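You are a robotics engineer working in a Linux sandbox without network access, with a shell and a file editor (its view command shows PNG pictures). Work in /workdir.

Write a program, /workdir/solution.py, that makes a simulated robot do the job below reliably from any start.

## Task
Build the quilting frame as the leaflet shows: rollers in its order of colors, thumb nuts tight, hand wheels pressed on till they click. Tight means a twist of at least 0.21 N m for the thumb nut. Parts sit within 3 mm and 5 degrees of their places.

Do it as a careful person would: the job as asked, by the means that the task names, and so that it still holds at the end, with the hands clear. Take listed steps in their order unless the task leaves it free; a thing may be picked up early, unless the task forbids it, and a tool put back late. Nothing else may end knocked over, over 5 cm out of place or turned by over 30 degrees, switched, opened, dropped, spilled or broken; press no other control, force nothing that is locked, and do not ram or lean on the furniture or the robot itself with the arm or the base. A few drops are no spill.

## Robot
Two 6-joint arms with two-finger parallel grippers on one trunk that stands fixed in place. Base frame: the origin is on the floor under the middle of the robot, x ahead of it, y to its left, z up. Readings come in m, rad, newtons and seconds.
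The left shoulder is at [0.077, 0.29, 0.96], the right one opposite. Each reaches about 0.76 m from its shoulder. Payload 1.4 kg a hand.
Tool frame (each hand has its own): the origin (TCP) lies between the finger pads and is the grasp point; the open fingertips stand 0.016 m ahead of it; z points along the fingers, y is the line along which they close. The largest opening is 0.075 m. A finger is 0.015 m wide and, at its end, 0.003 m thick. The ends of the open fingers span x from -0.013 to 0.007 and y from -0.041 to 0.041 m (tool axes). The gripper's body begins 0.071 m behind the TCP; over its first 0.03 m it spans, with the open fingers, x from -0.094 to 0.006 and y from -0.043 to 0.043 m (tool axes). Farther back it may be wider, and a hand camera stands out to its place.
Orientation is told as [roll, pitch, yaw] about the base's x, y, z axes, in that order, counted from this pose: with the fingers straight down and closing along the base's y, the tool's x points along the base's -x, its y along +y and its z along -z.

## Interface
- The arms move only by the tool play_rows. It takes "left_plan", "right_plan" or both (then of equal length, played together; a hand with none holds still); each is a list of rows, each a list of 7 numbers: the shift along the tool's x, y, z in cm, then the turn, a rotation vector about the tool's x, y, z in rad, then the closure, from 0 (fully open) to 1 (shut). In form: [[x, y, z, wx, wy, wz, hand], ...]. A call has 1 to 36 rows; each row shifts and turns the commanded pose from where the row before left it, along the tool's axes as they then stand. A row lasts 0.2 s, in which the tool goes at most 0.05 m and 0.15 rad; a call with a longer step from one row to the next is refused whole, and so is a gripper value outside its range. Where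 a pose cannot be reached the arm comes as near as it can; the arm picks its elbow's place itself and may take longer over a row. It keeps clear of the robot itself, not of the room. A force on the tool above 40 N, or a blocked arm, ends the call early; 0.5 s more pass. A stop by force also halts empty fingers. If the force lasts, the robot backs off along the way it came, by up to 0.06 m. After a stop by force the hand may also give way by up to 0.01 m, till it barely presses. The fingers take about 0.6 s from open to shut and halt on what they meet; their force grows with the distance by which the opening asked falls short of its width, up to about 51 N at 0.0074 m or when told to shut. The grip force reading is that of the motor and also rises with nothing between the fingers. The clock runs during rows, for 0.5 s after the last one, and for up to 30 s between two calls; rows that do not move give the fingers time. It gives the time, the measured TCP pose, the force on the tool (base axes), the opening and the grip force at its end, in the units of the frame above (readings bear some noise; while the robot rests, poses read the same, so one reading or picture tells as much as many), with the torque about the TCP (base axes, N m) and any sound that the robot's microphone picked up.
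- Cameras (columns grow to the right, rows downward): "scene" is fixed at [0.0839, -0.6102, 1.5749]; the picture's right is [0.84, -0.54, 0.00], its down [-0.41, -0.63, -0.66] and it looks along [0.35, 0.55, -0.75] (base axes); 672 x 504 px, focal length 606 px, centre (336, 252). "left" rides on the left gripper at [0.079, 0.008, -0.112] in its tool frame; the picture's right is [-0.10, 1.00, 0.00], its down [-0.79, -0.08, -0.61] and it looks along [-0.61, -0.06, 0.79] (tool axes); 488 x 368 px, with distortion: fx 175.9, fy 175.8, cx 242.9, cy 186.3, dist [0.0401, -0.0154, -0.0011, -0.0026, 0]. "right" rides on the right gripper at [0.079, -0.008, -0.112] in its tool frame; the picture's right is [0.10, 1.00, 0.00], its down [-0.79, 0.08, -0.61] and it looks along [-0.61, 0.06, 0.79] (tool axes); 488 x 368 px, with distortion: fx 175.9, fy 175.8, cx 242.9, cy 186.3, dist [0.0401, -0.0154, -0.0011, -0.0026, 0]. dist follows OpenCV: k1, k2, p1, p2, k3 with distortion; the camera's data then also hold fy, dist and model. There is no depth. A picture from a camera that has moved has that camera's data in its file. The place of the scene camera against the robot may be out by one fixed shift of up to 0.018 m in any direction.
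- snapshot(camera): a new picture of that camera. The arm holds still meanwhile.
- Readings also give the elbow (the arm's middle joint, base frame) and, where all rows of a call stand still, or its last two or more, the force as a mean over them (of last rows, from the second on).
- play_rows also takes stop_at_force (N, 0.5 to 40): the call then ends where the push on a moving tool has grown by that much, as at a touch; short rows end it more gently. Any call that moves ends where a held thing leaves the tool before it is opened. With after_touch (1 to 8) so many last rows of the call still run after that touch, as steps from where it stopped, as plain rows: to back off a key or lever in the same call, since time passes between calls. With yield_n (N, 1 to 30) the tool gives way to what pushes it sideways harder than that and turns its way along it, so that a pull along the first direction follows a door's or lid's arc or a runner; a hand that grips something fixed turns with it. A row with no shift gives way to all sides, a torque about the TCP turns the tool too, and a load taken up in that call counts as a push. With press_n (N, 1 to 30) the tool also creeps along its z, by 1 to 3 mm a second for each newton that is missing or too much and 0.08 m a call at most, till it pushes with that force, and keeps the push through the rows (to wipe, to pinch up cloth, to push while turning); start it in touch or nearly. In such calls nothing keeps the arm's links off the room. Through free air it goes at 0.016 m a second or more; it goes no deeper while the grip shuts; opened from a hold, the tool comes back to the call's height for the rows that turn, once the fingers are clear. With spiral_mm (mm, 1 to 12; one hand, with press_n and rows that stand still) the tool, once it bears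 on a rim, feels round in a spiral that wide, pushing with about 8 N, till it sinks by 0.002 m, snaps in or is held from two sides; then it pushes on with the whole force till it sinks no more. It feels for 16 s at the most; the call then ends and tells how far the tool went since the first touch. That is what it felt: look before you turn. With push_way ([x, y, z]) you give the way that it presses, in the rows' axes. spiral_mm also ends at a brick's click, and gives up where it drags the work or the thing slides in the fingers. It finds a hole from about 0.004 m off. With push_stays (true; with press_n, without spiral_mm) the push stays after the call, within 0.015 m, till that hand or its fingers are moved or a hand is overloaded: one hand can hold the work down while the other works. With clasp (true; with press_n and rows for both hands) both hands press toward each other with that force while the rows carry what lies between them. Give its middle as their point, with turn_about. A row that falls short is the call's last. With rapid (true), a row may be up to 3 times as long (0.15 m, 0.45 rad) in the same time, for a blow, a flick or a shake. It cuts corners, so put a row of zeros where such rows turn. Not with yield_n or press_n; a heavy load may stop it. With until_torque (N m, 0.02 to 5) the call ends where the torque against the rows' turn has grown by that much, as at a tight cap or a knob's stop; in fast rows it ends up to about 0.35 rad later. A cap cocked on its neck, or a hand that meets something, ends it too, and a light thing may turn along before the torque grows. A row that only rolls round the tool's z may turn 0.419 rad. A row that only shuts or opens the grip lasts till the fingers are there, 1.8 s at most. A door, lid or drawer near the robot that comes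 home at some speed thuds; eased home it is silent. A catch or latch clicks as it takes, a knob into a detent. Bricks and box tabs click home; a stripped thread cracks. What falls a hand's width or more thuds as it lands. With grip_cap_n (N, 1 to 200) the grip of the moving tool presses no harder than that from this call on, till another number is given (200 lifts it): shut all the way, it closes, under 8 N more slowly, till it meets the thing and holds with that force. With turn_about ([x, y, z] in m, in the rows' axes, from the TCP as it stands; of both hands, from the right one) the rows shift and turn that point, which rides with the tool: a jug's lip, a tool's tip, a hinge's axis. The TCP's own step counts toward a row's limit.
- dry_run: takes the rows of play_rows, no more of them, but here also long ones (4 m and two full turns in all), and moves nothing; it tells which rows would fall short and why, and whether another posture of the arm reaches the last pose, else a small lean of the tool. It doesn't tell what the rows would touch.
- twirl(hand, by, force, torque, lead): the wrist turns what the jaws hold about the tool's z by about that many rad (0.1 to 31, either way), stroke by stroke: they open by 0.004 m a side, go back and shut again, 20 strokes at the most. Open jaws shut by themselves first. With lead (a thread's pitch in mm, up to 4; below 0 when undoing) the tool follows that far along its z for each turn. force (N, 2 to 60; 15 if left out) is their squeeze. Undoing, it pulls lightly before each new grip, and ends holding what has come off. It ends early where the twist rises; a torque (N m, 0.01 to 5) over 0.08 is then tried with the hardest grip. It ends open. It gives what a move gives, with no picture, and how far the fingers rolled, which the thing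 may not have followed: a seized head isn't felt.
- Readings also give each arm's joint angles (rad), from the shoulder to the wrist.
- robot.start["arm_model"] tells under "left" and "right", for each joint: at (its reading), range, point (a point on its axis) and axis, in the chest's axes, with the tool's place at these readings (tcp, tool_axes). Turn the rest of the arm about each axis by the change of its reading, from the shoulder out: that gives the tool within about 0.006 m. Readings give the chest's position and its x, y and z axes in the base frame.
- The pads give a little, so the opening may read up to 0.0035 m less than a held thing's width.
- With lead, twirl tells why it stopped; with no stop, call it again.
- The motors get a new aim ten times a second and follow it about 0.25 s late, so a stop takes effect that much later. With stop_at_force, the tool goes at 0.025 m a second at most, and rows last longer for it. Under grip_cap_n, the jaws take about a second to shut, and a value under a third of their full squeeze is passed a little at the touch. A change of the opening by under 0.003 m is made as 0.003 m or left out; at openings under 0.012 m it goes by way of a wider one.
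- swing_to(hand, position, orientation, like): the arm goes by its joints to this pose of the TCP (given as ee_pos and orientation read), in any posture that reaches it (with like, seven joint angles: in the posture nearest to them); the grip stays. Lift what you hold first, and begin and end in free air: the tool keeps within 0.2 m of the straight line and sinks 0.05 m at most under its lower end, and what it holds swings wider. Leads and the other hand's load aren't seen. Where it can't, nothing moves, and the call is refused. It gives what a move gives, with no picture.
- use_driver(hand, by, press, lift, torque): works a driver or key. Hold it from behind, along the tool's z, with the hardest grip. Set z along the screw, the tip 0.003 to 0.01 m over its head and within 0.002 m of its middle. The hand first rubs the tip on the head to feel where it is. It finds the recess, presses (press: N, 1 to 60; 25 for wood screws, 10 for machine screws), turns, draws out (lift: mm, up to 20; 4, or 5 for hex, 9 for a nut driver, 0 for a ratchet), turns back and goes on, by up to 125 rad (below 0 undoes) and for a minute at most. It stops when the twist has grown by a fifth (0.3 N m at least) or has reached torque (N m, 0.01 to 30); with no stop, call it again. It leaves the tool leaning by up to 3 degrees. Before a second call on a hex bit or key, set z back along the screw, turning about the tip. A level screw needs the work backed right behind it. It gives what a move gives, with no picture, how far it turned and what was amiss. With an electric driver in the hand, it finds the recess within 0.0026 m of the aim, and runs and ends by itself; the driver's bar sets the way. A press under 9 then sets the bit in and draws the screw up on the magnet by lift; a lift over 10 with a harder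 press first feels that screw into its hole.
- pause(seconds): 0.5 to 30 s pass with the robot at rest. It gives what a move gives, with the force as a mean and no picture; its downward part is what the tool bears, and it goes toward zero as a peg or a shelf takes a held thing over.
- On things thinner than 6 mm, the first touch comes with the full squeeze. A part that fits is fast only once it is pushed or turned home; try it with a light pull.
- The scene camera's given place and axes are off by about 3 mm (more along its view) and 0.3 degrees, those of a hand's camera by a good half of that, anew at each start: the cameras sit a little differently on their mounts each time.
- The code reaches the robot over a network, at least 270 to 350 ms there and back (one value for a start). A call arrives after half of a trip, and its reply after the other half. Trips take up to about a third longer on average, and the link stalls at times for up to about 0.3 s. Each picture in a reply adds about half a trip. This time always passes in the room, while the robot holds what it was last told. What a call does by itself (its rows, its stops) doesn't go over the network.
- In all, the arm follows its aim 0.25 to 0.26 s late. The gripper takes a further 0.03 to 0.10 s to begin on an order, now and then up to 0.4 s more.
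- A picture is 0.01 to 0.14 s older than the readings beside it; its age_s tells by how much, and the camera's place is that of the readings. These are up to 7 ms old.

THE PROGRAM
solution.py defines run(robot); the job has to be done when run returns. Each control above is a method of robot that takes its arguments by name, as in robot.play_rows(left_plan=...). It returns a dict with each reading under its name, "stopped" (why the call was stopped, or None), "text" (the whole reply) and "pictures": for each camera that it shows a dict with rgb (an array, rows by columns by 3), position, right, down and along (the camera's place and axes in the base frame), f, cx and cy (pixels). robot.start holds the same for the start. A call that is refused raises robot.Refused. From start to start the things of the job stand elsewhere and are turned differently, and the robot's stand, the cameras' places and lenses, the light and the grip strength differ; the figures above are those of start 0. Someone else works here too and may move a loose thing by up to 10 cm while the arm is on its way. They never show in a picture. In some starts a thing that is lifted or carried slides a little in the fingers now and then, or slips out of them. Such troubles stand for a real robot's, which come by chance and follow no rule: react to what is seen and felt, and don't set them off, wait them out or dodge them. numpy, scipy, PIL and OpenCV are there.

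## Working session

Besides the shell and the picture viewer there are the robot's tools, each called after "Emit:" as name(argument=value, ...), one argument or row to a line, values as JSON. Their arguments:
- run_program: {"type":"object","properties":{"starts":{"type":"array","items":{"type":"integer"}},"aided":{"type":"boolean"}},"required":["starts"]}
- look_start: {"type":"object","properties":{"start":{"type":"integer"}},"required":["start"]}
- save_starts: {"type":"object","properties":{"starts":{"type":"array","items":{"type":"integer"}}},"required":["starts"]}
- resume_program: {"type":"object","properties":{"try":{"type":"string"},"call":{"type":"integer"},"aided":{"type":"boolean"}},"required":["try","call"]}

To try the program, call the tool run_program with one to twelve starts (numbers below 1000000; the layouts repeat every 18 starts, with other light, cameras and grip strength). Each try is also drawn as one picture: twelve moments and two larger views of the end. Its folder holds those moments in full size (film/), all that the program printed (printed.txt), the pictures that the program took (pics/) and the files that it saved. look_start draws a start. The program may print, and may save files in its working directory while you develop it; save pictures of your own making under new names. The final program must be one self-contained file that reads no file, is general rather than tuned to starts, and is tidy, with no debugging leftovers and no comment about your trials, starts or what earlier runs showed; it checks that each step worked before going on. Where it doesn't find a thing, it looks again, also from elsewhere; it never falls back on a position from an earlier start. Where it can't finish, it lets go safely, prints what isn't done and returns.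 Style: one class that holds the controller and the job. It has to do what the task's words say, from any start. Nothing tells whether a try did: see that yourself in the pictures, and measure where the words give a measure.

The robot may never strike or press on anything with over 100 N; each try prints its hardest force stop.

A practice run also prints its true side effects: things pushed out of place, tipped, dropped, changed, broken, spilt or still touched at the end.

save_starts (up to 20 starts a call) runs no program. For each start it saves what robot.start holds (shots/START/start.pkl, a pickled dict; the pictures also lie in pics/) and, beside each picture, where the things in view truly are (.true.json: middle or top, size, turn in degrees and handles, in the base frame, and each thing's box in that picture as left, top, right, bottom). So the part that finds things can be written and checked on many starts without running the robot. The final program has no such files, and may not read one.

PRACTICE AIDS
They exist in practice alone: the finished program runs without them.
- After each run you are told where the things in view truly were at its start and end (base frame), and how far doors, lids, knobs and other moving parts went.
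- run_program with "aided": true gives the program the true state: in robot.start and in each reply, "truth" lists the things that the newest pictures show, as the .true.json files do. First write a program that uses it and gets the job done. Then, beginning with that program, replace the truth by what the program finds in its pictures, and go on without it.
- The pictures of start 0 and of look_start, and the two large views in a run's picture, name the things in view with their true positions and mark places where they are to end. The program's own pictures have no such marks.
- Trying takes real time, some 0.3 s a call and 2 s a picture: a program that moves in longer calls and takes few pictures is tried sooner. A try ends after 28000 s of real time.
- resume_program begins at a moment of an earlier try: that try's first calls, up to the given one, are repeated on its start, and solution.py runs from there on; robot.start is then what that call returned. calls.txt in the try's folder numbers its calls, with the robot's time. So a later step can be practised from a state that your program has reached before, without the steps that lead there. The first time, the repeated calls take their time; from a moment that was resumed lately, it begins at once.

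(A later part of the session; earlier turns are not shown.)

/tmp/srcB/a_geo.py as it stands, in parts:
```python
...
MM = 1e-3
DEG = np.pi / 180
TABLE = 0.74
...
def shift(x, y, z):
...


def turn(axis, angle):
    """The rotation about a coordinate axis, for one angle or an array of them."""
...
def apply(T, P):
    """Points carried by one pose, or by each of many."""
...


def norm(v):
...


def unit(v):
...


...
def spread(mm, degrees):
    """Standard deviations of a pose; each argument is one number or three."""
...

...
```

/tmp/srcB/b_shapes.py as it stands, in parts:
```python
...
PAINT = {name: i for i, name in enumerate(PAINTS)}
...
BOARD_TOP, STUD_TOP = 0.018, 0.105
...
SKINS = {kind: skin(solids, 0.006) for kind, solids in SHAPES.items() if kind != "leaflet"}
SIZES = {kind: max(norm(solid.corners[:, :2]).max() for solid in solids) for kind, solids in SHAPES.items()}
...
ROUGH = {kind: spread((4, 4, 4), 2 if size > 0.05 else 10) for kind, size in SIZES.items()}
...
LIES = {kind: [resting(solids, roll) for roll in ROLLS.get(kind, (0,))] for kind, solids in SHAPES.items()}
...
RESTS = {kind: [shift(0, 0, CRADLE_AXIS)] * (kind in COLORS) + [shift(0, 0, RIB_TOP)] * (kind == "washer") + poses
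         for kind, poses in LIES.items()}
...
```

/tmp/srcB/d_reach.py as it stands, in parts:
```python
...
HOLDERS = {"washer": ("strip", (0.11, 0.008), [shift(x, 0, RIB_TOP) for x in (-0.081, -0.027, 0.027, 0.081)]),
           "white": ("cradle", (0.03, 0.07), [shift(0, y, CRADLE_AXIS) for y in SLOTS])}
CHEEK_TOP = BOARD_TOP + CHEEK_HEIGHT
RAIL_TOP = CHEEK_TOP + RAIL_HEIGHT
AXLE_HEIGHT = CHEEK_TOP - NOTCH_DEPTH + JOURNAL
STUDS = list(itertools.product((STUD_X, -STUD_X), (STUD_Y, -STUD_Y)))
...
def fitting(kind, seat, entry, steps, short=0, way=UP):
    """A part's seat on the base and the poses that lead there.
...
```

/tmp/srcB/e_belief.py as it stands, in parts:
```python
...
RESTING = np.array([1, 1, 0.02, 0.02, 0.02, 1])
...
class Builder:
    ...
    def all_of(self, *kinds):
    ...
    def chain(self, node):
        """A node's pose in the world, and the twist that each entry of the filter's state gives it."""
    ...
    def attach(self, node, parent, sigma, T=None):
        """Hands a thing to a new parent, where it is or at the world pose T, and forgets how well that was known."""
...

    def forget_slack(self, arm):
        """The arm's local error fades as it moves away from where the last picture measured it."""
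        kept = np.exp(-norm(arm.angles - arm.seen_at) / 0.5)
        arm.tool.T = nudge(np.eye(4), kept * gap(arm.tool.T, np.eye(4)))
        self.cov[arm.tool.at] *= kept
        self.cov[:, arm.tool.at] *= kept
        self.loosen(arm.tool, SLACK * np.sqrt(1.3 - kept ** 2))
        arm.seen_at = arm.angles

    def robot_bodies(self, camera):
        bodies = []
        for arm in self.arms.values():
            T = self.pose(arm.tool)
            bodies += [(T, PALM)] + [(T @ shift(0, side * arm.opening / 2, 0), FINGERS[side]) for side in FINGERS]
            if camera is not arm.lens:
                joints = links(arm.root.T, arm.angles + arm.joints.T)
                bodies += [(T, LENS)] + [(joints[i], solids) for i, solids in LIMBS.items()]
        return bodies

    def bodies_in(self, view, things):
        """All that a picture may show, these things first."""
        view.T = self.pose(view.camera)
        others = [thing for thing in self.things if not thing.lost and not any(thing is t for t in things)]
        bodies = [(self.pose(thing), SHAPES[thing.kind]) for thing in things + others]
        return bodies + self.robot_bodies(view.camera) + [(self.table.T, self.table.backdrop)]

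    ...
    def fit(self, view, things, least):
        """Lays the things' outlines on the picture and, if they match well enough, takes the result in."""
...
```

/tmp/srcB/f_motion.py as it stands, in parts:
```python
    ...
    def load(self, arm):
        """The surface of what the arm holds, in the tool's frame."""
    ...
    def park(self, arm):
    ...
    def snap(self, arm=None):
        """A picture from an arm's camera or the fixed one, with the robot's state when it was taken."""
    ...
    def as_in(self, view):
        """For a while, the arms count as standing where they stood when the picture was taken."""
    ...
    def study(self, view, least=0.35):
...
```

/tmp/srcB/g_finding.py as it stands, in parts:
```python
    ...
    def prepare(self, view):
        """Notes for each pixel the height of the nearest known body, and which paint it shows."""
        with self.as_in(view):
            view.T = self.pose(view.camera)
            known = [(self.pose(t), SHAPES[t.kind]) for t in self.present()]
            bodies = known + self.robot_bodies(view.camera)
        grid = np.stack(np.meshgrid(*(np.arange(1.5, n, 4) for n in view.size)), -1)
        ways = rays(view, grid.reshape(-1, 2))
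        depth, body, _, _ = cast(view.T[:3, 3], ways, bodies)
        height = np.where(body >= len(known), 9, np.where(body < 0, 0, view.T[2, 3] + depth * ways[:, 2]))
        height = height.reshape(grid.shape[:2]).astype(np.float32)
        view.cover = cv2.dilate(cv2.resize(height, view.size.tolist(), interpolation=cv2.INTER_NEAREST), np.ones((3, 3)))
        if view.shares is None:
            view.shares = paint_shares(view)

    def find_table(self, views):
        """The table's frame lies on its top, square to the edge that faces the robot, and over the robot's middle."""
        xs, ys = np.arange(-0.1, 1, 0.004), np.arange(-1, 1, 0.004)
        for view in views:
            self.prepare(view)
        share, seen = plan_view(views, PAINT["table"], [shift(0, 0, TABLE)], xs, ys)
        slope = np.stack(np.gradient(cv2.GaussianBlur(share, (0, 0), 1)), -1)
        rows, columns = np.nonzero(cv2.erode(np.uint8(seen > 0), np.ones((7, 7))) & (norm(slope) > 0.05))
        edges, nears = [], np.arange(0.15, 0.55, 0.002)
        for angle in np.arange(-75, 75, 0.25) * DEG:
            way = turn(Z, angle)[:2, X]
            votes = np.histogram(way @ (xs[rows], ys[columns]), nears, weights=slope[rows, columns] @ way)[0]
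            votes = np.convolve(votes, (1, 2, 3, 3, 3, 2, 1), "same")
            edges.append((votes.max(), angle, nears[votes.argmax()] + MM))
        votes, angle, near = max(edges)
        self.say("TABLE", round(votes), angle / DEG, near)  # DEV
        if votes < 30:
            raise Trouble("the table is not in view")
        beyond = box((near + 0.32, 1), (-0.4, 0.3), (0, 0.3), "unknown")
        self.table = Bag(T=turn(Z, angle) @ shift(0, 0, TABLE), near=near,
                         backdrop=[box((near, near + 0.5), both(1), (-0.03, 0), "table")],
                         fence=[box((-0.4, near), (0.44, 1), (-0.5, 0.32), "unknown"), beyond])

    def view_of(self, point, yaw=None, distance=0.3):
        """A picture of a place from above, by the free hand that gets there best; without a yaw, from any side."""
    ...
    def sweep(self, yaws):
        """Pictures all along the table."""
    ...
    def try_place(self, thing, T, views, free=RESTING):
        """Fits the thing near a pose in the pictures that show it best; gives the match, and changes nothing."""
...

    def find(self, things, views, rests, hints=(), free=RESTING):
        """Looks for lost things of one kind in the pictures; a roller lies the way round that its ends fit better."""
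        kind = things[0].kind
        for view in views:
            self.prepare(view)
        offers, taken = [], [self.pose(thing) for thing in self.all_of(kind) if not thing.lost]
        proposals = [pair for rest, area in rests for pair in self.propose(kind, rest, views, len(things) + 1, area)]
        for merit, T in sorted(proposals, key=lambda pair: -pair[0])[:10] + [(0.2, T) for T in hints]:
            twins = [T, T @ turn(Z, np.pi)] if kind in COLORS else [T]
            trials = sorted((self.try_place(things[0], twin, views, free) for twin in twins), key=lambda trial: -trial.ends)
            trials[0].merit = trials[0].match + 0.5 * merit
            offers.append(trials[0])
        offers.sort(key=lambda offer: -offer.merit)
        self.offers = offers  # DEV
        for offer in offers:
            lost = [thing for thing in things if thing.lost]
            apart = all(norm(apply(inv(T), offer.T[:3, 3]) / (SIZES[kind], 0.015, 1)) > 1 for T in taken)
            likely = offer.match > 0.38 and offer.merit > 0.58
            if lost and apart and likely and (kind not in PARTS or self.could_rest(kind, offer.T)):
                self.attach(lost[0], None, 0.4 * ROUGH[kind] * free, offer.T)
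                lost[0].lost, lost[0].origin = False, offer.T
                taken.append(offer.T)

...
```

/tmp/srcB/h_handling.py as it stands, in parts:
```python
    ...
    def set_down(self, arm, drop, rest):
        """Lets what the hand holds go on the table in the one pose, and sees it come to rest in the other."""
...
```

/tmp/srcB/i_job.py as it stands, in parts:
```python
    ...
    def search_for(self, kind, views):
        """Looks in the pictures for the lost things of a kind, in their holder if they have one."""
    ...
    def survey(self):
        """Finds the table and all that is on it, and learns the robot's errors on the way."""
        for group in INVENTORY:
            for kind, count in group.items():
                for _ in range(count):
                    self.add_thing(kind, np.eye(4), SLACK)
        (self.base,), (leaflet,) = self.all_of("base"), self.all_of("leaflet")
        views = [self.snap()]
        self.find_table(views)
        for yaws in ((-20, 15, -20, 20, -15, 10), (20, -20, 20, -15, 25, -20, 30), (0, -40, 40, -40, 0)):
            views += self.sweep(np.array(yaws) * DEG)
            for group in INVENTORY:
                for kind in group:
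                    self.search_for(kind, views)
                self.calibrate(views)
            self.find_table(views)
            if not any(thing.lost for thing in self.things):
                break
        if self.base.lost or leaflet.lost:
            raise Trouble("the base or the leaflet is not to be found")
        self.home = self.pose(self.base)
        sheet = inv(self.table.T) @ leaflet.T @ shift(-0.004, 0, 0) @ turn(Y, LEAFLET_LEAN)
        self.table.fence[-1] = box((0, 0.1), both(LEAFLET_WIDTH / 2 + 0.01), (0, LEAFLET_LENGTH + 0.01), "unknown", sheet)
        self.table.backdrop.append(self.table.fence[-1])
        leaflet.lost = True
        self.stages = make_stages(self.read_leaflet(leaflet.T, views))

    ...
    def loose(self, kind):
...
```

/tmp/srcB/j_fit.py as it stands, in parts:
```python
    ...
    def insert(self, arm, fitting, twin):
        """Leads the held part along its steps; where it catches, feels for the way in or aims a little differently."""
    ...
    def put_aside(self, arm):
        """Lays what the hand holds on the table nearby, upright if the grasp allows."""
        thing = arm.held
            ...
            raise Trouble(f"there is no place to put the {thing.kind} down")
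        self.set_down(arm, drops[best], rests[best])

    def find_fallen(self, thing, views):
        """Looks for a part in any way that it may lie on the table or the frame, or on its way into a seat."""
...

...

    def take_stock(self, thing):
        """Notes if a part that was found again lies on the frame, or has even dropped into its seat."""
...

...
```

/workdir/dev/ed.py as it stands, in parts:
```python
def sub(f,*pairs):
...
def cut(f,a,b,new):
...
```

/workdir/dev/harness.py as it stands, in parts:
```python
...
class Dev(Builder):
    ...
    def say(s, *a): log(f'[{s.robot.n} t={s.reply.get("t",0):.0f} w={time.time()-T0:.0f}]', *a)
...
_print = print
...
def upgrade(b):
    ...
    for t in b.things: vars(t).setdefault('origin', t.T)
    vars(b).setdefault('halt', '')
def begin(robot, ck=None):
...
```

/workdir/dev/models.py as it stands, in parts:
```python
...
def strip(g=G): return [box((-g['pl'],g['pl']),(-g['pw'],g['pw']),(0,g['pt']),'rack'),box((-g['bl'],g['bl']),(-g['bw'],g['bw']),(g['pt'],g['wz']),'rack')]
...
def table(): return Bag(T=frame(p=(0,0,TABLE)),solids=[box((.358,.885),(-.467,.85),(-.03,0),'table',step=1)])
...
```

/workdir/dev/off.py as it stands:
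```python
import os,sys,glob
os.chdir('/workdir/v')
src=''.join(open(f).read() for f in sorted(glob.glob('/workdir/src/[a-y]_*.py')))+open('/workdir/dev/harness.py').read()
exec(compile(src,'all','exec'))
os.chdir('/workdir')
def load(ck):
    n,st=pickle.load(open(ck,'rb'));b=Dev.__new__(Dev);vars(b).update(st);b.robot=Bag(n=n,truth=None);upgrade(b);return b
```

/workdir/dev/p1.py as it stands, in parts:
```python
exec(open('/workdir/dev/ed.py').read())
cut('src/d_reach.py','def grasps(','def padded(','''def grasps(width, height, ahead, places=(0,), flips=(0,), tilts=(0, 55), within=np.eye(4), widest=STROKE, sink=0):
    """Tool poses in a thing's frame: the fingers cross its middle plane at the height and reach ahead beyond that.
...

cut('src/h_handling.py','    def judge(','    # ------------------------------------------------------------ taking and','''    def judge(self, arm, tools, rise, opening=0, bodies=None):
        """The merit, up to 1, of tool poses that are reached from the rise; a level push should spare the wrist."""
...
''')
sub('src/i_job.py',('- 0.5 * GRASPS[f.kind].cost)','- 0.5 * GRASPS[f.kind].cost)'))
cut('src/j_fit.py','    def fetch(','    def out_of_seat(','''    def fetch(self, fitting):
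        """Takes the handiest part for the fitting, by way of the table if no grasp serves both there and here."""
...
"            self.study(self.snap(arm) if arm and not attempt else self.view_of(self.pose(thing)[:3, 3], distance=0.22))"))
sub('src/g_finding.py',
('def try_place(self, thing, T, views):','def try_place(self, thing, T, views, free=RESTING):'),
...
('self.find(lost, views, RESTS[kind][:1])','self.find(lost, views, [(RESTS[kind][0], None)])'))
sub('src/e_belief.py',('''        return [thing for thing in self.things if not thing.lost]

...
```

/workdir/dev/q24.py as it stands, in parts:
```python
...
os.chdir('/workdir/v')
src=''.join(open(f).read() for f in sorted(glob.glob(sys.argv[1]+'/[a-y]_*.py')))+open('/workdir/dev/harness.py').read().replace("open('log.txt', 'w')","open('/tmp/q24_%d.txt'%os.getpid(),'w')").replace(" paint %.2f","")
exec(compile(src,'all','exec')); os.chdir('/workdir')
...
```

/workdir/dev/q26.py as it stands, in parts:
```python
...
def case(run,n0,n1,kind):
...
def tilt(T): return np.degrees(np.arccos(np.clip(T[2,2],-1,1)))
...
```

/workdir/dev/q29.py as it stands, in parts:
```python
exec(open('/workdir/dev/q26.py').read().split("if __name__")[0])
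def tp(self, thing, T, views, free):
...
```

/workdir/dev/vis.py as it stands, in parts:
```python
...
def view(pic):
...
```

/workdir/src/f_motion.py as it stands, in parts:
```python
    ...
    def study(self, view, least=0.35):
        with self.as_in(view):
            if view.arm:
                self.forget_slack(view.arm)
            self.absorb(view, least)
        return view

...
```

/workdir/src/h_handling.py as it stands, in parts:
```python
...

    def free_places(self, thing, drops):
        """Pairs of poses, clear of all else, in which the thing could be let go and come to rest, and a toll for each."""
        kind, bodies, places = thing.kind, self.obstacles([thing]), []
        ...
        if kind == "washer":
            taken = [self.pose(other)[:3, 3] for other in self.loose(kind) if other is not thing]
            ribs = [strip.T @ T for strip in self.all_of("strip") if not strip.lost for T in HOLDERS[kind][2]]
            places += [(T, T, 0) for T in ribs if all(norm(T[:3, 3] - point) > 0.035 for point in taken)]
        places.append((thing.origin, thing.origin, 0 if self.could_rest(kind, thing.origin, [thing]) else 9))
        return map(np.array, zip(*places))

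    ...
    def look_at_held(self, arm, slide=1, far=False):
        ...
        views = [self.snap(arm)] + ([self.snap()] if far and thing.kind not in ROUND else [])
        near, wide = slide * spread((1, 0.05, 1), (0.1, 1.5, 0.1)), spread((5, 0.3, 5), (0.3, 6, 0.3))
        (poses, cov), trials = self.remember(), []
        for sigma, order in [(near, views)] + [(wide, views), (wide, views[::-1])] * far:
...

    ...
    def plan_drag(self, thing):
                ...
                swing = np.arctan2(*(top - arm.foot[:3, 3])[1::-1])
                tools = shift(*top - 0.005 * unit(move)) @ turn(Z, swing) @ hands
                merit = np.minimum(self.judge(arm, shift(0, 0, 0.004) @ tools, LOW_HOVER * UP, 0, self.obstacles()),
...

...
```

```bash
cd /workdir && cat dev/dry.py dev/q25.py dev/sv.py dev/rp.py
```

```text
exec(open('/workdir/dev/off.py').read())
# the whole job on an ideal robot without pictures: checks the planning only
class Ideal:
    Refused=RuntimeError
    def __init__(s,b): s.b=b; s.n=0; s.rec=[]; s.truth=None; s.t=0; s.cmd={n:a.command.copy() for n,a in b.arms.items()}; s.open={n:a.opening for n,a in b.arms.items()}; s.worst=[]
    def play_rows(s,**kw):
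        b=s.b; s.n+=1; r={'stopped':None}; rows=0
        for n,a in b.arms.items():
            for i,row in enumerate(kw.get(n+'_plan',[])):
                rows=max(rows,i+1)
                T=s.cmd[n]@frame(Rotation.from_rotvec(row[3:6]).as_matrix(),np.array(row[:3])/100); q=posture(a.foot,T)
                if (q>JOINT_HIGH+.02).any() or (q<JOINT_LOW-.02).any(): r[n+' hand out of reach']='x'; b.out.append('OOR%s'%q.round(2)); break
                s.cmd[n]=T; w=STROKE*(1-row[6])
                s.open[n]=w if row[6]<1 or not (a.way_out is not None and b.gripping(a) or a.held) else a.grasp.width-.001
            T=s.cmd[n]@inv(DOWN); r[n+'_ee_pos']=T[:3,3]; r[n+'_orientation']=Rotation.from_matrix(T[:3,:3]).as_euler('xyz'); r[n+'_opening']=s.open[n]
            r[n+'_ft_force']=r[n+'_wrist_torque']=np.zeros(3); r[n+'_gripper_force']=0
        s.t+=.2*rows+.9; r['t']=s.t
        if b.pressing: r['heard']='snap'
        return r
class Dry(Dev):
    pressing=False; backing=None
    def gripping(s,a): return a is not s.backing
    def say(s,*a): pass
    def checkpoint(s,n): pass
    def compare(s,t): pass
    def snap(s,arm=None): s.robot.t+=.6; return Bag(arm=arm)
    def study(s,view,least=0):
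        for t in s.things: t.match,t.shown=1,50
        return view
    def look_at_held(s,arm,slide=1,far=False): return s.study(s.snap(arm))
    def back_frame(s,arm,x):
        s.backing=arm; p=super().back_frame(arm,x); s.out.append('back-' if p is None else 'back+'); return p
    def press_wheel(s,*a):
        s.pressing=True
        try: super().press_wheel(*a)
        finally: s.pressing=False; s.backing=None
    def painted(s,*a): return 1
    def strain(s,*a): return np.zeros(6)
    def stroke(s,nut,plan,drag):
        s.swing(nut,plan,plan.begin,plan.end); s.k=getattr(s,'k',0)+1; nut.left=0
        if s.k%2==0: s.out.append('%s%.0f/%.0f'%(plan.arm.name[0],(plan.begin-plan.end)/DEG,np.arccos(-plan.grasp.pose[2,2])/DEG))
        s.swing(nut,plan,plan.end,plan.begin); return 0,True
    def take(s,thing,plan):
        s.out.append('%s:%s%.2f/%.0f%s'%(thing.kind[:2],plan.arm.name[0],plan.merit,np.arccos(-(s.pose(thing)@plan.start@plan.grasp.pose)[2,2])/DEG,'' if plan.grasp.width<.032 else 'w%.0f'%(plan.grasp.width*1e3))); Builder.take(s,thing,plan)
    def drag(s,t):
        h=s.handiness(t,s.pose(t)); p=s.plan_drag(t); s.out.append('DRAG(%s %s h%.2f m%.2f %s)'%(t.kind,s.pose(t)[:2,3],h,p.merit,p.merit>-1 and (p.arm.name,p.move,round(np.arccos(-(s.pose(t)@p.tool)[2,2])/DEG)))); s.backing=getattr(p,'arm',None); r=Builder.drag(s,t); s.backing=None; return r
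    def set_down(s,arm,T,R): s.out.append('S(%.2f,%.2f)'%tuple(T[:2,3])); Builder.set_down(s,arm,T,R)
    def slide_frame(s,T):
        Builder.slide_frame(s,T); P=inv(s.table.T)@s.pose(s.base); s.out.append('\n   SL(%.2f,%.2f,%.0f m%.2f)%s'%(*P[:2,3],heading(P)/DEG,s.options[0][0],'' if norm(gap(T,s.pose(s.base))[:3])<.016 else 'NOT'))
def print(*a,**k):
    if 'file' not in k: B.out.append('['+' '.join(map(str,a))+']')
    if sum('Mishap' in o for o in B.out)>2 and 'Mishap' in a[0]: raise RuntimeError('enough')
def dry(ck):
    global B
    B=b=load(ck); b.__class__=Dry; b.out=[]; b.halt=''; b.robot=Ideal(b)
    for n,a in b.arms.items(): a.command=b.robot.cmd[n]=links(a.foot,a.angles)[-1]
    return b
if __name__=='__main__':
    for ck in sys.argv[1:]:
        t0=time.time(); b=dry(ck); b.build(); _print(ck,'calls',b.robot.n,'t %.0f cpu %.0f\n  '%(b.robot.t,time.time()-t0),*b.out,flush=True)
# list the find_again cases with their truth
import glob,re,pickle,numpy as np
KIND={'cheek':'side cheek','rail':'cap rail','washer':'washer','wheel':'hand wheel','nut':'thumb nut','base':'frame base'}
cases=[]
for run in sorted(glob.glob('runs/02[789]_start*')):
    try: L=open(run+'/log.txt').read().split('\n'); rec={r[0]:r for r in pickle.load(open(run+'/rec.pkl','rb'))}
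    except Exception: continue
    n0=None
    for l in L:
        m=re.search(r'CHECKPOINT lost(\d+)',l)
        if m: n0=int(m.group(1))
        m=re.match(r'\[(\d+) .*FIND (\w+) (.*)',l)
        if m:
            n1,kind,rest=int(m.group(1)),m.group(2),m.group(3)
            if rest.startswith('lost'): continue
            v=[np.array(x.split(','),float) for x in re.findall(r'array\(\[(.*?)\]\)',rest)]
            c=[t for n in range(n0+1,n1+1) for t in (rec[n][3].get('truth') or []) if t['name']==KIND.get(kind,kind+' roller') or t['name'].startswith(kind)]
            t=min(c[::-1],key=lambda t:np.linalg.norm(np.subtract(t['centre'],v[0])[:2]),default=None)
            ok=t and np.linalg.norm(np.subtract(t['centre'],v[0])[:2])<.06
            print(run[5:],n0,n1,kind,v[0],'tilt %.0f'%np.degrees(np.arccos(np.clip(v[1][2],-1,1))),(t['centre'],t['tilt']) if ok else None)
            cases.append((run[5:],n0,n1,kind,v[0],t if ok else None))
pickle.dump(cases,open('v/cases.pkl','wb'))
exec(open('/workdir/dev/rp.py').read())
# replays a recorded survey with the present code
class Sv(Dev):
    save_views=False
    def say(s,*a):
        if a[0] in ('TABLE',): s.out.append('T(%d %.1f %.3f)'%a[1:])
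    def checkpoint(s,n): pass
    def view_of(s,*a,**k): return s.snap()
    def snap(s,arm=None):
        r=s.robot
        while True:
            r.n+=1
            if r.n>r.last: raise Done()
            n,nm,kw,rep=r.by[r.n]
            if nm=='snapshot': break
            s.note(rep)
        r.n-=1; return Dev.snap(s,s.arms.get(kw['camera']))
def replay(run):
    old=load(f'runs/{run}/ck_survey.pkl'); r=Replay(run,0,old.robot.n)
    st={'chest position':old.arms['left'].foot[:3,3]-SHOULDER['left'][:3,3],'pictures':{c:picture(f'runs/{run}/pics/000_{c}.png') for c in ('scene','left','right')}}
    for n,a in old.arms.items():
        T=make_view(st['pictures'][n]).T@inv(a.mount)@inv(DOWN); st[n+'_ee_pos']=T[:3,3]; st[n+'_orientation']=Rotation.from_matrix(T[:3,:3]).as_euler('xyz')
    r.start=st; b=Sv(r); b.out=[]
    try: Builder.survey(b)
    except Done: b.out.append('RANOUT')
    tr={}
    for n,name,kw,rep in r.all:
        if n>old.robot.n: break
        for t in rep.get('truth') or []:
            try: k,T=true_pose(t); tr[k,tuple(t['centre'])]=T
            except Exception: pass
    base=[T for (k,_),T in tr.items() if k=='base'][0]; off=b.base.T[:3,3]-base[:3,3]
    for t in b.things:
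        d=min([norm(t.T[:2,3]-T[:2,3]-off[:2]) for (k,_),T in tr.items() if k==t.kind]+[9])
        if t.kind!='leaflet' and (.008<d<1 and t.kind not in('nut','wheel') or t.lost): b.out.append((t.kind,t.T[:2,3],round(d,3),t.lost))
    b.out.append('off %s calls %d/%d'%(off[:2],r.n,old.robot.n)); return b
if __name__=='__main__':
    for run in sys.argv[1:]:
        t0=time.time(); b=replay(run); _print(run,*b.out,'%.0fs'%(time.time()-t0),flush=True)
exec(open('/workdir/dev/off.py').read())
def pictures(run):
    rec=pickle.load(open(f'/workdir/runs/{run}/rec.pkl','rb'))
    files=[f for f in sorted(glob.glob(f'/workdir/runs/{run}/pics/*.png'),key=lambda f:int(os.path.basename(f).split('_')[0])) if not os.path.basename(f).startswith('000_')]
    snaps=[r for r in rec if r[1]=='snapshot']; assert len(snaps)<=len(files),(len(snaps),len(files))
    files=files[len(files)-len(snaps):]
    return rec,{r[0]:f for r,f in zip(snaps,files)}
def picture(f):
    p=json.load(open(f[:-4]+'.json')); p['rgb']=cv2.imread(f)[...,::-1]; return p
class Done(Exception): pass
class Replay:
    """Gives the recorded replies; an extra snapshot that the record lacks raises Skip."""
    def __init__(s,run,n,last=10**9): s.all,s.pics=pictures(run); s.by={r[0]:r for r in s.all}; s.n=n; s.truth=None; s.rec=[]; s.last=last; s.Refused=Done
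    def next(s,name):
        s.n+=1
        if s.n>s.last or s.n not in s.by: raise Done()
        n,nm,kw,r=s.by[s.n]; assert nm==name,(s.n,nm,name)
        if r.get('truth'): s.truth=r['truth']
        return kw,dict(r)
    def snapshot(s,camera):
        kw,r=s.next('snapshot'); assert kw['camera']==camera; r['pictures']={camera:picture(s.pics[s.n])}; return r
    def play_rows(s,**k): return s.next('play_rows')[1]
```

```bash
cd /workdir && cp -r src src_ctx12 && cat > /tmp/e1.py <<'EOF'
import sys; sys.path.insert(0,'dev')
from ed import *
sub('src/h_handling.py',
('''        near, wide = slide * spread((1, 0.05, 1), (0.1, 1.5, 0.1)), spread((5, 0.3, 5), (0.3, 6, 0.3))
''','''        most = min(5, 0.25 * SIZES[thing.kind] / MM)
        near, wide = slide * spread((1, 0.05, 1), (0.1, 1.5, 0.1)), spread((most, 0.3, most), (0.3, 6, 0.3))
'''),
('''            taken = [self.pose(other)[:3, 3] for other in self.loose(kind) if other is not thing]
            ribs = [strip.T @ T for strip in self.all_of("strip") if not strip.lost for T in HOLDERS[kind][2]]
            places += [(T, T, 0) for T in ribs if all(norm(T[:3, 3] - point) > 0.035 for point in taken)]
''','''            places += [(T, T, 0) for T in self.free_ribs(thing)]
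'''),
('''    def free_places(self, thing, drops):
''','''    def free_ribs(self, without=None):
        """The washers' places on the strip's rib where none is known to lie."""
        taken = [self.pose(washer)[:3, 3] for washer in self.loose("washer") if washer is not without]
        ribs = [strip.T @ T for strip in self.all_of("strip") if not strip.lost for T in HOLDERS["washer"][2]]
        return [T for T in ribs if all(norm(T[:3, 3] - point) > 0.035 for point in taken)]

    def free_places(self, thing, drops):
'''),
('shift(*top - 0.005 * unit(move))','shift(*top - 0.01 * unit(move))'))
sub('src/e_belief.py',
('''    def robot_bodies(self, camera):
        bodies = []
''','''    def screens(self, camera):
        """The shelf and the robot, which only hide things from a camera."""
        bodies = [(self.table.T, self.table.fence[:1])] if self.table else []
'''),
('self.robot_bodies(view.camera)','self.screens(view.camera)'))
sub('src/g_finding.py',
('self.robot_bodies(view.camera)','self.screens(view.camera)'),
('(0.44, 1), (-0.5, 0.32), "unknown")','(0.44, 1), (-0.5, 0.32), "robot")'),
('''            with self.as_in(view):
                self.fit(view, [thing], 0.35)
''','''            with self.as_in(view):
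                self.forget_slack(view)
                self.fit(view, [thing], 0.35)
'''),
('''    def find(self, things, views, rests, hints=(), free=RESTING):''','''    def find(self, things, views, rests, hints=(), free=RESTING, spare=1):'''),
('len(things) + 1, area)','len(things) + spare, area)'),
('[:10] + [(0.2, T)','[:16] + [(0.2, T)'))
sub('src/e_belief.py',
('''    def forget_slack(self, arm):
        """The arm's local error fades as it moves away from where the last picture measured it."""
        kept =''','''    def forget_slack(self, view):
        """An arm's local error fades as it moves away from where the last picture measured it."""
        arm = view.arm
        if arm is None:
            return
        kept ='''))
sub('src/f_motion.py',
('''            if view.arm:
                self.forget_slack(view.arm)
''','''            self.forget_slack(view)
'''))
sub('src/i_job.py',
('''            views += self.sweep(np.array(yaws) * DEG)
''','''            views += [self.view_of(T[:3, 3], distance=0.22) for T in self.free_ribs()] + self.sweep(np.array(yaws) * DEG)
'''))
cut('src/j_fit.py','    def find_fallen(self, thing, views):','    def take_stock(self, thing):','''    def find_fallen(self, thing, views, area):
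        """Looks for a part in any way that it may lie on the table or the frame, or on its way into a seat."""
        kind, base = thing.kind, self.pose(self.base)
        rests = [(rest, area) for rest in RESTS[kind]]
        hints = [base @ pose for fitting in itertools.chain(*self.stages) if fitting.kind == kind and not fitting.thing
                 for pose in (fitting.rest, *fitting.steps[4::2])]
        if kind != "base" and not self.base.lost:
            rests += [(shift(0, 0, height) @ rest, (base, (0.125, 0.135))) for height in FLOORS[1:] for rest in LIES[kind]]
        self.find([thing], views, rests, hints, RESTING if kind == "base" else 1, spare=2)

    def find_holders(self, views):
        """Looks anew for the strip and the cradle if the pictures do not show them in their places."""
        for holder in self.all_of("strip", "cradle"):
            trial = self.try_place(holder, holder.T, views)
            if holder.lost or trial.shown > 60 and trial.match < 0.25:
                holder.lost = True
                self.find([holder], views, [(RESTS[holder.kind][0], None)])

    def look_closely(self, thing):
        """Checks a part from two sides and close by; only so does a nut or a wheel show which way up it lies."""
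        kind, found = thing.kind, self.pose(thing)
        points = apply(found, SKINS[kind])
        views = [self.view_of(points.mean(0), yaw, 0.22) for yaw in (-0.7, 0.7)]
        thing.lost = True
        views = [self.study(view) for view in views + [self.snap()]]
        trials = [self.try_place(thing, found, views, RESTING if kind == "base" else 1)]
        if kind in ("nut", "wheel"):
            trials[0].match -= 0.1
            floor = TABLE + min(FLOORS, key=lambda height: abs(TABLE + height - points[:, 2].min()))
            for rest in LIES[kind]:
                for T in turn(Z, np.arange(0, 360, 30 if abs(rest[2, 2]) < 0.9 else 360) * DEG) @ rest:
                    middle = np.mean(points - apply(T, SKINS[kind]), 0)
                    trials.append(self.try_place(thing, shift(*middle[:2], floor) @ T, views))
        best = max(trials, key=lambda trial: trial.match)
        self.say("CLOSELY", kind, best.T[:3, 3], best.T[2, :3], "%.2f first %.2f shown %.0f" % (best.match, trials[0].match, best.shown))  # DEV
        if best.match > 0.35:
            self.attach(thing, None, 0.3 * ROUGH[kind] * RESTING, best.T)
            thing.lost = False
        return views

    def find_again(self, thing):
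        """Looks for a lost thing, first round the place where it was last and then all over the table."""
        views, last = [], self.pose(thing)[:3, 3]
        for area in (last[2] > TABLE - 0.01 and (shift(*last), 0.16 + SIZES[thing.kind]), None, None):
            if area:
                fresh = [self.view_of(np.r_[last[:2], TABLE], yaw) for yaw in (-0.5, 0.5)]
                for arm in self.arms.values():
                    self.park(arm)
                fresh.append(self.snap())
            else:
                fresh = self.sweep(self.rng.uniform(-0.5, 0.5, 6))
            views += [self.study(view) for view in fresh]
            self.find_holders(views)
            for attempt in range(3):
                if attempt < 2:
                    self.find_fallen(thing, views, area)
                else:
                    self.search_for(thing.kind, views)
                if not thing.lost:
                    views += self.look_closely(thing)
                    if not thing.lost:
                        return

''')
sub('src/j_fit.py',
('''        self.set_down(arm, drops[best], rests[best])
''','''        self.set_down(arm, drops[best], rests[best])
        self.look_closely(thing)
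'''))
sub('src/d_reach.py',
('''AXLE_HEIGHT =''','''FLOORS = (0, BOARD_TOP, CHEEK_TOP, RAIL_TOP)
AXLE_HEIGHT ='''))
sub('dev/harness.py',("    vars(b).setdefault('halt', '')","    vars(b).setdefault('halt', ''); b.table.fence[0].paint = PAINT['robot']"))
EOF
python3 /tmp/e1.py; cat dev/ed.py; grep -n "robot_bodies\|forget_slack" src/*.py dev/harness.py dev/dry.py dev/q26.py; cat dev/q26.py
```

```text
def sub(f,*pairs):
    f='/workdir/'+f;s=open(f).read()
    for a,b in pairs:
        assert s.count(a)>=1,(f,a); s=s.replace(a,b)
    open(f,'w').write(s)
def cut(f,a,b,new):
    f='/workdir/'+f;s=open(f).read();i=s.index(a);j=s.index(b,i) if b else len(s)
    open(f,'w').write(s[:i]+new+s[j:])
src/e_belief.py:115:    def forget_slack(self, view):
src/f_motion.py:203:            self.forget_slack(view)
src/g_finding.py:113:                self.forget_slack(view)
# benchmark: fallen round parts, searched again in the recorded views
exec(open('/workdir/dev/rp.py').read())
def case(run,n0,n1,kind):
    b=load(f'runs/{run}/ck_lost{n0}.pkl'); b.save_views=False; b.say=lambda *a:None
    b.robot=R=Replay(run,n0,n1); views=[]
    thing=[t for t in b.things if t.kind==kind and t.lost][0]
    while R.n<n1:
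        nm=R.by[R.n+1]
        if nm[1]=='snapshot': views.append(b.study(b.snap(b.arms.get(nm[2]['camera']))))
        else: b.note(R.play_rows())
    return b,thing,views
def tilt(T): return np.degrees(np.arccos(np.clip(T[2,2],-1,1)))
CASES=[c for c in pickle.load(open('v/cases.pkl','rb')) if c[3] in ('nut','wheel')]
if __name__=='__main__':
    for i,(run,n0,n1,kind,p,t) in enumerate(CASES):
        if len(sys.argv)>1 and str(i) not in sys.argv[1:]: continue
        try: b,thing,views=case(run,n0,n1,kind)
        except Exception as e: _print(i,run,'ERR',repr(e)[:80]); continue
        views=views[-5:] if len(views)>6 else views
        t0=time.time(); b.find_fallen(thing,views)
        _print(i,run,n0,kind,t and (t['centre'],t['tilt']),'->',None if thing.lost else (thing.T[:3,3],round(tilt(thing.T))),['%.2f/%.2f:%.0f@%.0f'%(o.match,o.merit,tilt(o.T),1e3*(apply(o.T,SKINS[kind])[:,2].min()-TABLE)) for o in b.offers[:5]],'%.0fs'%(time.time()-t0),flush=True)
```

```bash
cd /workdir && cat > dev/q36.py <<'EOF'
exec(open('/workdir/dev/q26.py').read().split("if __name__")[0])
ALL=pickle.load(open('v/cases.pkl','rb'))
for i,(run,n0,n1,kind,p,t) in enumerate(ALL):
    if i%2!=int(sys.argv[1]): continue
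    try: b,thing,views=case(run,n0,n1,kind)
    except Exception as e: _print(i,run,'ERR',repr(e)[:80]); continue
    t0=time.time(); last=b.pose(thing)[:3,3]
    hs=['%s %.2f/%.0f'%(h.kind,tr.match,tr.shown) for h in b.all_of('strip','cradle') for tr in [b.try_place(h,h.T,views[:3])]]
    area=last[2] > TABLE - 0.01 and (shift(*last), 0.16 + SIZES[thing.kind])
    b.find_fallen(thing,views[:3] if area else views[:7],area or None)
    out=None if thing.lost else (thing.T[:3,3].round(3),round(tilt(thing.T)))
    if not thing.lost:
        vs=[v for v in views if v.arm][-2:]; b.view_of=lambda *a:vs.pop(); b.snap=lambda:[v for v in views if not v.arm][-1]
        b.say=lambda *a: a[0]=='CLOSELY' and hs.append(a[-1]); b.look_closely(thing)
    _print(i,run,n0,kind,len(views),t and (t['centre'],t['tilt']),'->',out,None if thing.lost else (thing.T[:3,3].round(3),round(tilt(thing.T))),*hs,'%.0fs'%(time.time()-t0),flush=True)
EOF
export OMP_NUM_THREADS=1 OPENBLAS_NUM_THREADS=1; (timeout 560 python3 dev/q36.py 0 > v/a0.txt 2>&1 & timeout 560 python3 dev/q36.py 1 > v/a1.txt 2>&1; wait); sort -n v/a0.txt v/a1.txt | sed 's/array//g' | cut -c1-250
```

```text
0 027_start37 253 rail 3 ([0.594, -0.374, 0.75], 90) -> (([ 0.596, -0.386,  0.748]), 92) (([ 0.596, -0.386,  0.748]), 91) cradle 0.83/202 strip 0.72/66 0.73 first 0.73 shown 297 6s
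1 027_start41 90 cheek 10 None -> (([ 0.554, -0.109,  0.758]), 0) (([ 0.554, -0.109,  0.758]), 0) cradle 0.45/96 strip 0.57/17 0.82 first 0.82 shown 160 7s
2 028_start54 62 cheek 4 ([0.556, -0.116, 0.785], 0) -> (([ 0.559, -0.125,  0.758]), 0) (([ 0.559, -0.125,  0.758]), 0) cradle 0.57/37 strip 0.50/37 0.58 first 0.58 shown 491 7s
3 028_start54 85 rail 4 ([0.521, -0.185, 0.75], 90) -> (([ 0.523, -0.201,  0.749]), 89) (([ 0.523, -0.201,  0.75 ]), 89) cradle 0.49/32 strip 0.52/39 0.74 first 0.74 shown 357 7s
4 028_start54 489 nut 4 None -> (([ 0.481, -0.412,  0.74 ]), 2) (([ 0.481, -0.412,  0.74 ]), 0) cradle 0.42/15 strip 0.57/48 0.73 first 0.61 shown 92 6s
5 028_start54 529 washer 4 None -> (([0.525, 0.31 , 0.739]), 5) (([0.524, 0.312, 0.74 ]), 10) cradle 0.75/255 strip 0.75/248 0.58 first 0.58 shown 74 2s
6 028_start55 30 cheek 4 ([0.493, -0.196, 0.75], 90) -> (([ 0.485, -0.17 ,  0.75 ]), 90) (([ 0.485, -0.17 ,  0.75 ]), 90) cradle 0.83/254 strip 0.63/53 0.82 first 0.82 shown 427 7s
7 028_start55 135 rail 4 None -> (([ 0.613, -0.393,  0.739]), 0) (([ 0.614, -0.393,  0.739]), 0) cradle 0.84/177 strip 0.73/69 0.78 first 0.78 shown 326 7s
8 028_start55 175 nut 4 None -> (([ 0.586, -0.336,  0.756]), 179) (([ 0.586, -0.336,  0.757]), 180) cradle 0.84/177 strip 0.69/67 0.46 first 0.36 shown 58 6s
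9 028_start55 197 washer 19 None -> (([0.523, 0.48 , 0.739]), 2) (([0.524, 0.48 , 0.74 ]), 5) cradle 0.78/347 strip 0.70/263 0.48 first 0.48 shown 32 2s
10 028_start56 62 cheek 4 ([0.543, -0.161, 0.767], 0) -> (([ 0.543, -0.16 ,  0.739]), 0) (([ 0.543, -0.16 ,  0.74 ]), 0) cradle 0.44/23 strip 0.32/11 0.68 first 0.68 shown 500 7s
11 028_start56 115 rail 4 ([0.535, -0.365, 0.747], 0) -> (([ 0.536, -0.364,  0.739]), 1) (([ 0.535, -0.365,  0.74 ]), 0) cradle 0.41/11 strip 0.36/18 0.80 first 0.80 shown 318 6s
12 028_start56 155 nut 4 None -> (([ 0.518, -0.388,  0.757]), 180) (([ 0.517, -0.388,  0.757]), 180) cradle 0.00/0 strip 0.62/22 0.73 first 0.61 shown 100 6s
13 028_start56 252 white 4 ([0.404, 0.178, 0.752], 90) -> (([0.405, 0.186, 0.752]), 0) (([0.405, 0.185, 0.752]), 0) cradle 0.76/285 strip 0.61/145 0.60 first 0.60 shown 313 6s
14 028_start56 274 white 4 None -> (([0.432, 0.19 , 0.752]), 0) (([0.431, 0.189, 0.753]), 0) cradle 0.77/291 strip 0.65/141 0.46 first 0.46 shown 151 6s
15 028_start56 301 white 11 None -> (([0.438, 0.189, 0.754]), 0) None cradle 0.77/283 strip 0.65/150 0.00 first 0.00 shown 0 5s
16 028_start56 338 washer 4 ([0.487, 0.318, 0.741], 0) -> (([0.488, 0.319, 0.741]), 4) (([0.487, 0.319, 0.741]), 7) cradle 0.66/247 strip 0.82/247 0.80 first 0.80 shown 85 2s
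17 028_start56 348 washer 4 ([0.487, 0.318, 0.741], 0) -> (([0.487, 0.32 , 0.741]), 3) (([0.486, 0.319, 0.742]), 6) cradle 0.64/237 strip 0.80/237 0.69 first 0.69 shown 80 2s
18 028_start57 29 cheek 4 ([0.491, -0.166, 0.75], 90) -> (([ 0.49 , -0.199,  0.75 ]), 89) (([ 0.49 , -0.199,  0.75 ]), 89) cradle 0.72/109 strip 0.73/60 0.81 first 0.81 shown 371 7s
19 028_start57 131 rail 4 ([0.545, 0.017, 0.765], 0) -> (([0.553, 0.01 , 0.757]), 0) (([0.552, 0.01 , 0.758]), 1) cradle 0.53/164 strip 0.74/52 0.87 first 0.87 shown 219 7s
20 028_start58 30 cheek 4 ([0.536, -0.172, 0.75], 90) -> (([ 0.536, -0.2  ,  0.75 ]), 89) (([ 0.536, -0.2  ,  0.75 ]), 89) cradle 0.80/241 strip 0.73/87 0.63 first 0.63 shown 287 8s
21 028_start58 83 rail 4 ([0.548, -0.226, 0.747], 0) -> (([ 0.55 , -0.226,  0.74 ]), 1) (([ 0.55 , -0.226,  0.74 ]), 1) cradle 0.81/169 strip 0.72/89 0.75 first 0.75 shown 302 7s
22 028_start58 492 washer 19 None -> None None cradle 0.81/316 strip 0.77/108 2s
23 028_start58 580 nut 4 ([0.477, -0.431, 0.748], 180) -> (([ 0.479, -0.431,  0.756]), 177) (([ 0.478, -0.431,  0.757]), 180) cradle 0.07/118 strip 0.73/75 0.68 first 0.58 shown 83 6s
24 028_start59 47 cheek 4 ([0.55, -0.041, 0.785], 0) -> (([ 0.553, -0.039,  0.757]), 0) (([ 0.552, -0.039,  0.758]), 0) cradle 0.71/202 strip 0.88/194 0.55 first 0.55 shown 441 8s
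25 028_start59 134 rail 4 ([0.575, -0.39, 0.75], 90) -> (([ 0.58 , -0.384,  0.75 ]), 91) (([ 0.58 , -0.384,  0.75 ]), 91) cradle 0.60/54 strip 0.87/171 0.89 first 0.89 shown 297 6s
26 028_start59 638 wheel 18 ([0.706, 0.32, 0.749], 0) -> None None cradle 0.65/132 strip 0.83/217 5s
27 028_start59 693 wheel 4 ([0.406, 0.055, 0.749], 0) -> (([0.41 , 0.056, 0.739]), 8) (([0.409, 0.057, 0.74 ]), 0) cradle 0.49/185 strip 0.84/229 0.54 first 0.49 shown 42 6s
28 028_start59 734 washer 19 None -> (([0.505, 0.312, 0.742]), 2) (([0.505, 0.311, 0.742]), 3) cradle 0.70/294 strip 0.85/332 0.39 first 0.39 shown 23 2s
29 028_start59 815 washer 4 ([0.501, 0.31, 0.744], 15) -> (([0.505, 0.311, 0.74 ]), 3) (([0.505, 0.312, 0.741]), 11) cradle 0.70/289 strip 0.85/344 0.40 first 0.40 shown 75 2s
30 028_start59 855 nut 4 ([0.39, -0.438, 0.748], 180) -> (([ 0.391, -0.437,  0.757]), 180) (([ 0.39 , -0.436,  0.757]), 180) cradle 0.60/52 strip 0.87/154 0.69 first 0.59 shown 59 6s
31 028_start60 62 cheek 4 ([0.495, -0.224, 0.75], 90) -> (([ 0.492, -0.209,  0.75 ]), 90) (([ 0.492, -0.209,  0.75 ]), 90) cradle 0.59/59 strip 0.54/19 0.87 first 0.87 shown 449 7s
32 028_start60 134 rail 4 ([0.574, -0.242, 0.747], 0) -> (([ 0.567, -0.255,  0.74 ]), 0) (([ 0.568, -0.254,  0.739]), 0) cradle 0.58/52 strip 0.53/28 0.86 first 0.86 shown 350 7s
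33 028_start60 307 wheel 11 ([0.759, 0.214, 0.749], 0) -> None None cradle 0.74/272 strip 0.81/116 4s
34 028_start60 342 nut 4 ([0.531, -0.398, 0.748], 0) -> (([ 0.523, -0.411,  0.74 ]), 2) (([ 0.523, -0.411,  0.74 ]), 0) cradle 0.53/23 strip 0.61/21 0.72 first 0.62 shown 89 6s
35 028_start60 382 washer 4 ([0.485, 0.315, 0.741], 0) -> (([0.481, 0.305, 0.74 ]), 1) (([0.481, 0.305, 0.74 ]), 5) cradle 0.72/227 strip 0.86/266 0.68 first 0.68 shown 65 2s
36 028_start61 60 cheek 4 ([0.532, -0.018, 0.785], 0) -> (([ 0.531, -0.027,  0.758]), 0) (([ 0.532, -0.027,  0.758]), 0) cradle 0.50/220 strip 0.77/100 0.68 first 0.68 shown 405 8s
37 028_start61 68 washer 22 ([0.687, 0.413, 0.756], 0) -> (([0.697, 0.406, 0.752]), 3) (([0.697, 0.404, 0.752]), 3) cradle 0.60/176 strip 0.75/45 0.39 first 0.39 shown 22 4s
38 028_start61 140 cheek 4 ([0.555, 0.079, 0.785], 0) -> (([0.554, 0.07 , 0.758]), 0) (([0.555, 0.07 , 0.758]), 0) cradle 0.49/315 strip 0.76/120 0.53 first 0.53 shown 399 7s
39 028_start61 196 rail 4 ([0.533, -0.229, 0.75], 90) -> (([ 0.531, -0.23 ,  0.749]), 90) (([ 0.531, -0.23 ,  0.749]), 92) cradle 0.52/82 strip 0.61/20 0.87 first 0.87 shown 263 7s
40 028_start61 276 washer 5 None -> (([0.511, 0.408, 0.753]), 3) (([0.512, 0.408, 0.752]), 4) cradle 0.52/219 strip 0.81/234 0.36 first 0.36 shown 59 2s
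41 028_start61 336 wheel 4 None -> (([0.419, 0.104, 0.756]), 177) (([0.417, 0.105, 0.758]), 180) cradle 0.66/308 strip 0.69/57 0.73 first 0.66 shown 62 6s
42 028_start61 414 orange 4 None -> (([ 0.547, -0.084,  0.767]), 2) (([ 0.548, -0.086,  0.77 ]), 0) cradle 0.59/352 strip 0.69/113 0.75 first 0.75 shown 226 7s
43 028_start62 62 cheek 4 ([0.541, -0.251, 0.767], 0) -> (([ 0.538, -0.252,  0.741]), 0) (([ 0.537, -0.252,  0.74 ]), 0) cradle 0.69/99 strip 0.83/143 0.75 first 0.75 shown 473 6s
44 028_start62 115 rail 4 ([0.553, -0.173, 0.747], 0) -> (([ 0.55 , -0.175,  0.74 ]), 1) (([ 0.55 , -0.175,  0.74 ]), 1) cradle 0.71/105 strip 0.85/128 0.81 first 0.81 shown 340 7s
45 028_start62 480 washer 4 ([0.427, 0.351, 0.741], 180) -> (([0.425, 0.35 , 0.742]), 4) (([0.425, 0.351, 0.742]), 5) cradle 0.68/290 strip 0.88/356 0.69 first 0.69 shown 101 3s
46 028_start63 106 rail 4 ([0.659, -0.36, 0.747], 0) -> (([ 0.656, -0.357,  0.74 ]), 1) (([ 0.656, -0.357,  0.739]), 1) cradle 0.50/27 strip 0.62/76 0.91 first 0.91 shown 346 7s
47 028_start64 30 cheek 4 ([0.528, -0.191, 0.75], 90) -> (([ 0.523, -0.219,  0.75 ]), 89) (([ 0.524, -0.219,  0.749]), 89) cradle 0.57/82 strip 0.72/53 0.70 first 0.70 shown 407 8s
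48 028_start64 154 rail 4 ([0.579, -0.384, 0.747], 0) -> (([ 0.579, -0.385,  0.739]), 1) (([ 0.579, -0.385,  0.739]), 2) cradle 0.50/41 strip 0.75/84 0.73 first 0.73 shown 324 7s
49 028_start64 195 white 6 None -> None None cradle 0.76/371 strip 0.80/146 6s
50 028_start64 405 washer 12 ([0.523, 0.445, 0.744], 164) -> (([0.528, 0.446, 0.738]), 2) (([0.528, 0.444, 0.742]), 1) cradle 0.71/269 strip 0.83/238 0.42 first 0.42 shown 62 2s
51 028_start64 547 white 14 None -> (([0.542, 0.008, 0.772]), 2) (([0.541, 0.007, 0.774]), 2) cradle 0.66/70 strip 0.71/104 0.56 first 0.56 shown 134 7s
52 028_start64 576 nut 4 None -> (([ 0.706, -0.338,  0.741]), 2) (([ 0.705, -0.337,  0.74 ]), 0) cradle 0.65/67 strip 0.72/88 0.68 first 0.58 shown 80 8s
53 028_start64 584 washer 18 None -> None None cradle 0.72/266 strip 0.80/232 2s
54 028_start66 30 cheek 4 ([0.518, -0.217, 0.75], 90) -> (([ 0.522, -0.249,  0.75 ]), 89) (([ 0.522, -0.25 ,  0.75 ]), 89) cradle 0.48/54 strip 0.52/29 0.79 first 0.79 shown 410 12s
55 028_start66 101 cheek 4 ([0.498, -0.207, 0.75], 90) -> (([ 0.497, -0.185,  0.751]), 90) (([ 0.497, -0.185,  0.751]), 90) cradle 0.53/36 strip 0.41/14 0.85 first 0.85 shown 480 9s
56 028_start66 174 rail 4 ([0.563, -0.253, 0.747], 0) -> (([ 0.588, -0.172,  0.739]), 1) (([ 0.587, -0.172,  0.739]), 1) cradle 0.42/18 strip 0.50/27 0.86 first 0.86 shown 270 11s
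57 028_start66 232 blue 5 ([0.629, 0.034, 0.804], 110) -> (([0.673, 0.017, 0.772]), 1) None cradle 0.77/174 strip 0.30/6 0.33 first 0.33 shown 259 9s
58 028_start66 245 blue 12 ([0.629, 0.034, 0.804], 110) -> (([0.676, 0.014, 0.772]), 1) (([0.674, 0.016, 0.776]), 0) cradle 0.70/119 strip 0.25/4 0.42 first 0.42 shown 124 10s
59 028_start66 274 blue 12 ([0.629, 0.034, 0.804], 110) -> None None cradle 0.66/83 strip 0.24/5 10s
60 028_start66 373 wheel 4 ([0.657, 0.352, 0.749], 0) -> None None cradle 0.76/259 strip 0.27/6 5s
61 028_start66 393 wheel 4 ([0.716, 0.38, 0.749], 0) -> (([0.72 , 0.376, 0.738]), 2) (([0.718, 0.374, 0.74 ]), 0) cradle 0.80/284 strip 0.89/186 0.76 first 0.61 shown 65 9s
62 029_start73 62 cheek 4 ([0.573, -0.257, 0.767], 0) -> (([ 0.583, -0.261,  0.74 ]), 0) (([ 0.582, -0.261,  0.74 ]), 0) cradle 0.84/212 strip 0.75/107 0.81 first 0.81 shown 412 8s
63 029_start76 529 nut 4 None -> (([ 0.747, -0.404,  0.739]), 1) (([ 0.746, -0.404,  0.74 ]), 0) cradle 0.58/34 strip 0.65/55 0.75 first 0.65 shown 72 9s
64 029_start76 548 nut 4 None -> (([ 0.714, -0.388,  0.745]), 46) (([ 0.714, -0.388,  0.746]), 49) cradle 0.50/32 strip 0.65/54 0.68 first 0.60 shown 84 7s
65 029_start76 568 nut 4 None -> (([ 0.682, -0.372,  0.757]), 178) (([ 0.682, -0.373,  0.757]), 180) cradle 0.54/29 strip 0.68/66 0.71 first 0.64 shown 96 7s
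66 029_start76 860 nut 4 None -> (([ 0.578, -0.401,  0.739]), 1) (([ 0.577, -0.402,  0.74 ]), 0) cradle 0.61/65 strip 0.61/47 0.69 first 0.59 shown 91 7s
67 029_start78 415 nut 4 None -> (([ 0.728, -0.333,  0.742]), 1) (([ 0.73 , -0.333,  0.74 ]), 0) cradle 0.73/217 strip 0.73/62 0.74 first 0.65 shown 59 9s
68 029_start78 861 base 4 ([0.508, -0.121, 0.792], 0) -> (([ 0.508, -0.121,  0.74 ]), 0) (([ 0.508, -0.121,  0.74 ]), 0) cradle 0.80/351 strip 0.74/63 0.90 first 0.90 shown 484 4s
69 029_start78 919 nut 4 None -> (([ 0.719, -0.334,  0.743]), 9) (([ 0.729, -0.336,  0.746]), 48) cradle 0.80/177 strip 0.73/63 0.48 first 0.36 shown 66 7s
70 029_start82 1004 wheel 4 ([0.393, -0.264, 0.749], 0) -> (([ 0.395, -0.27 ,  0.74 ]), 0) (([ 0.402, -0.273,  0.749]), 53) cradle 0.73/91 strip 0.64/28 0.51 first 0.46 shown 90 11s
```

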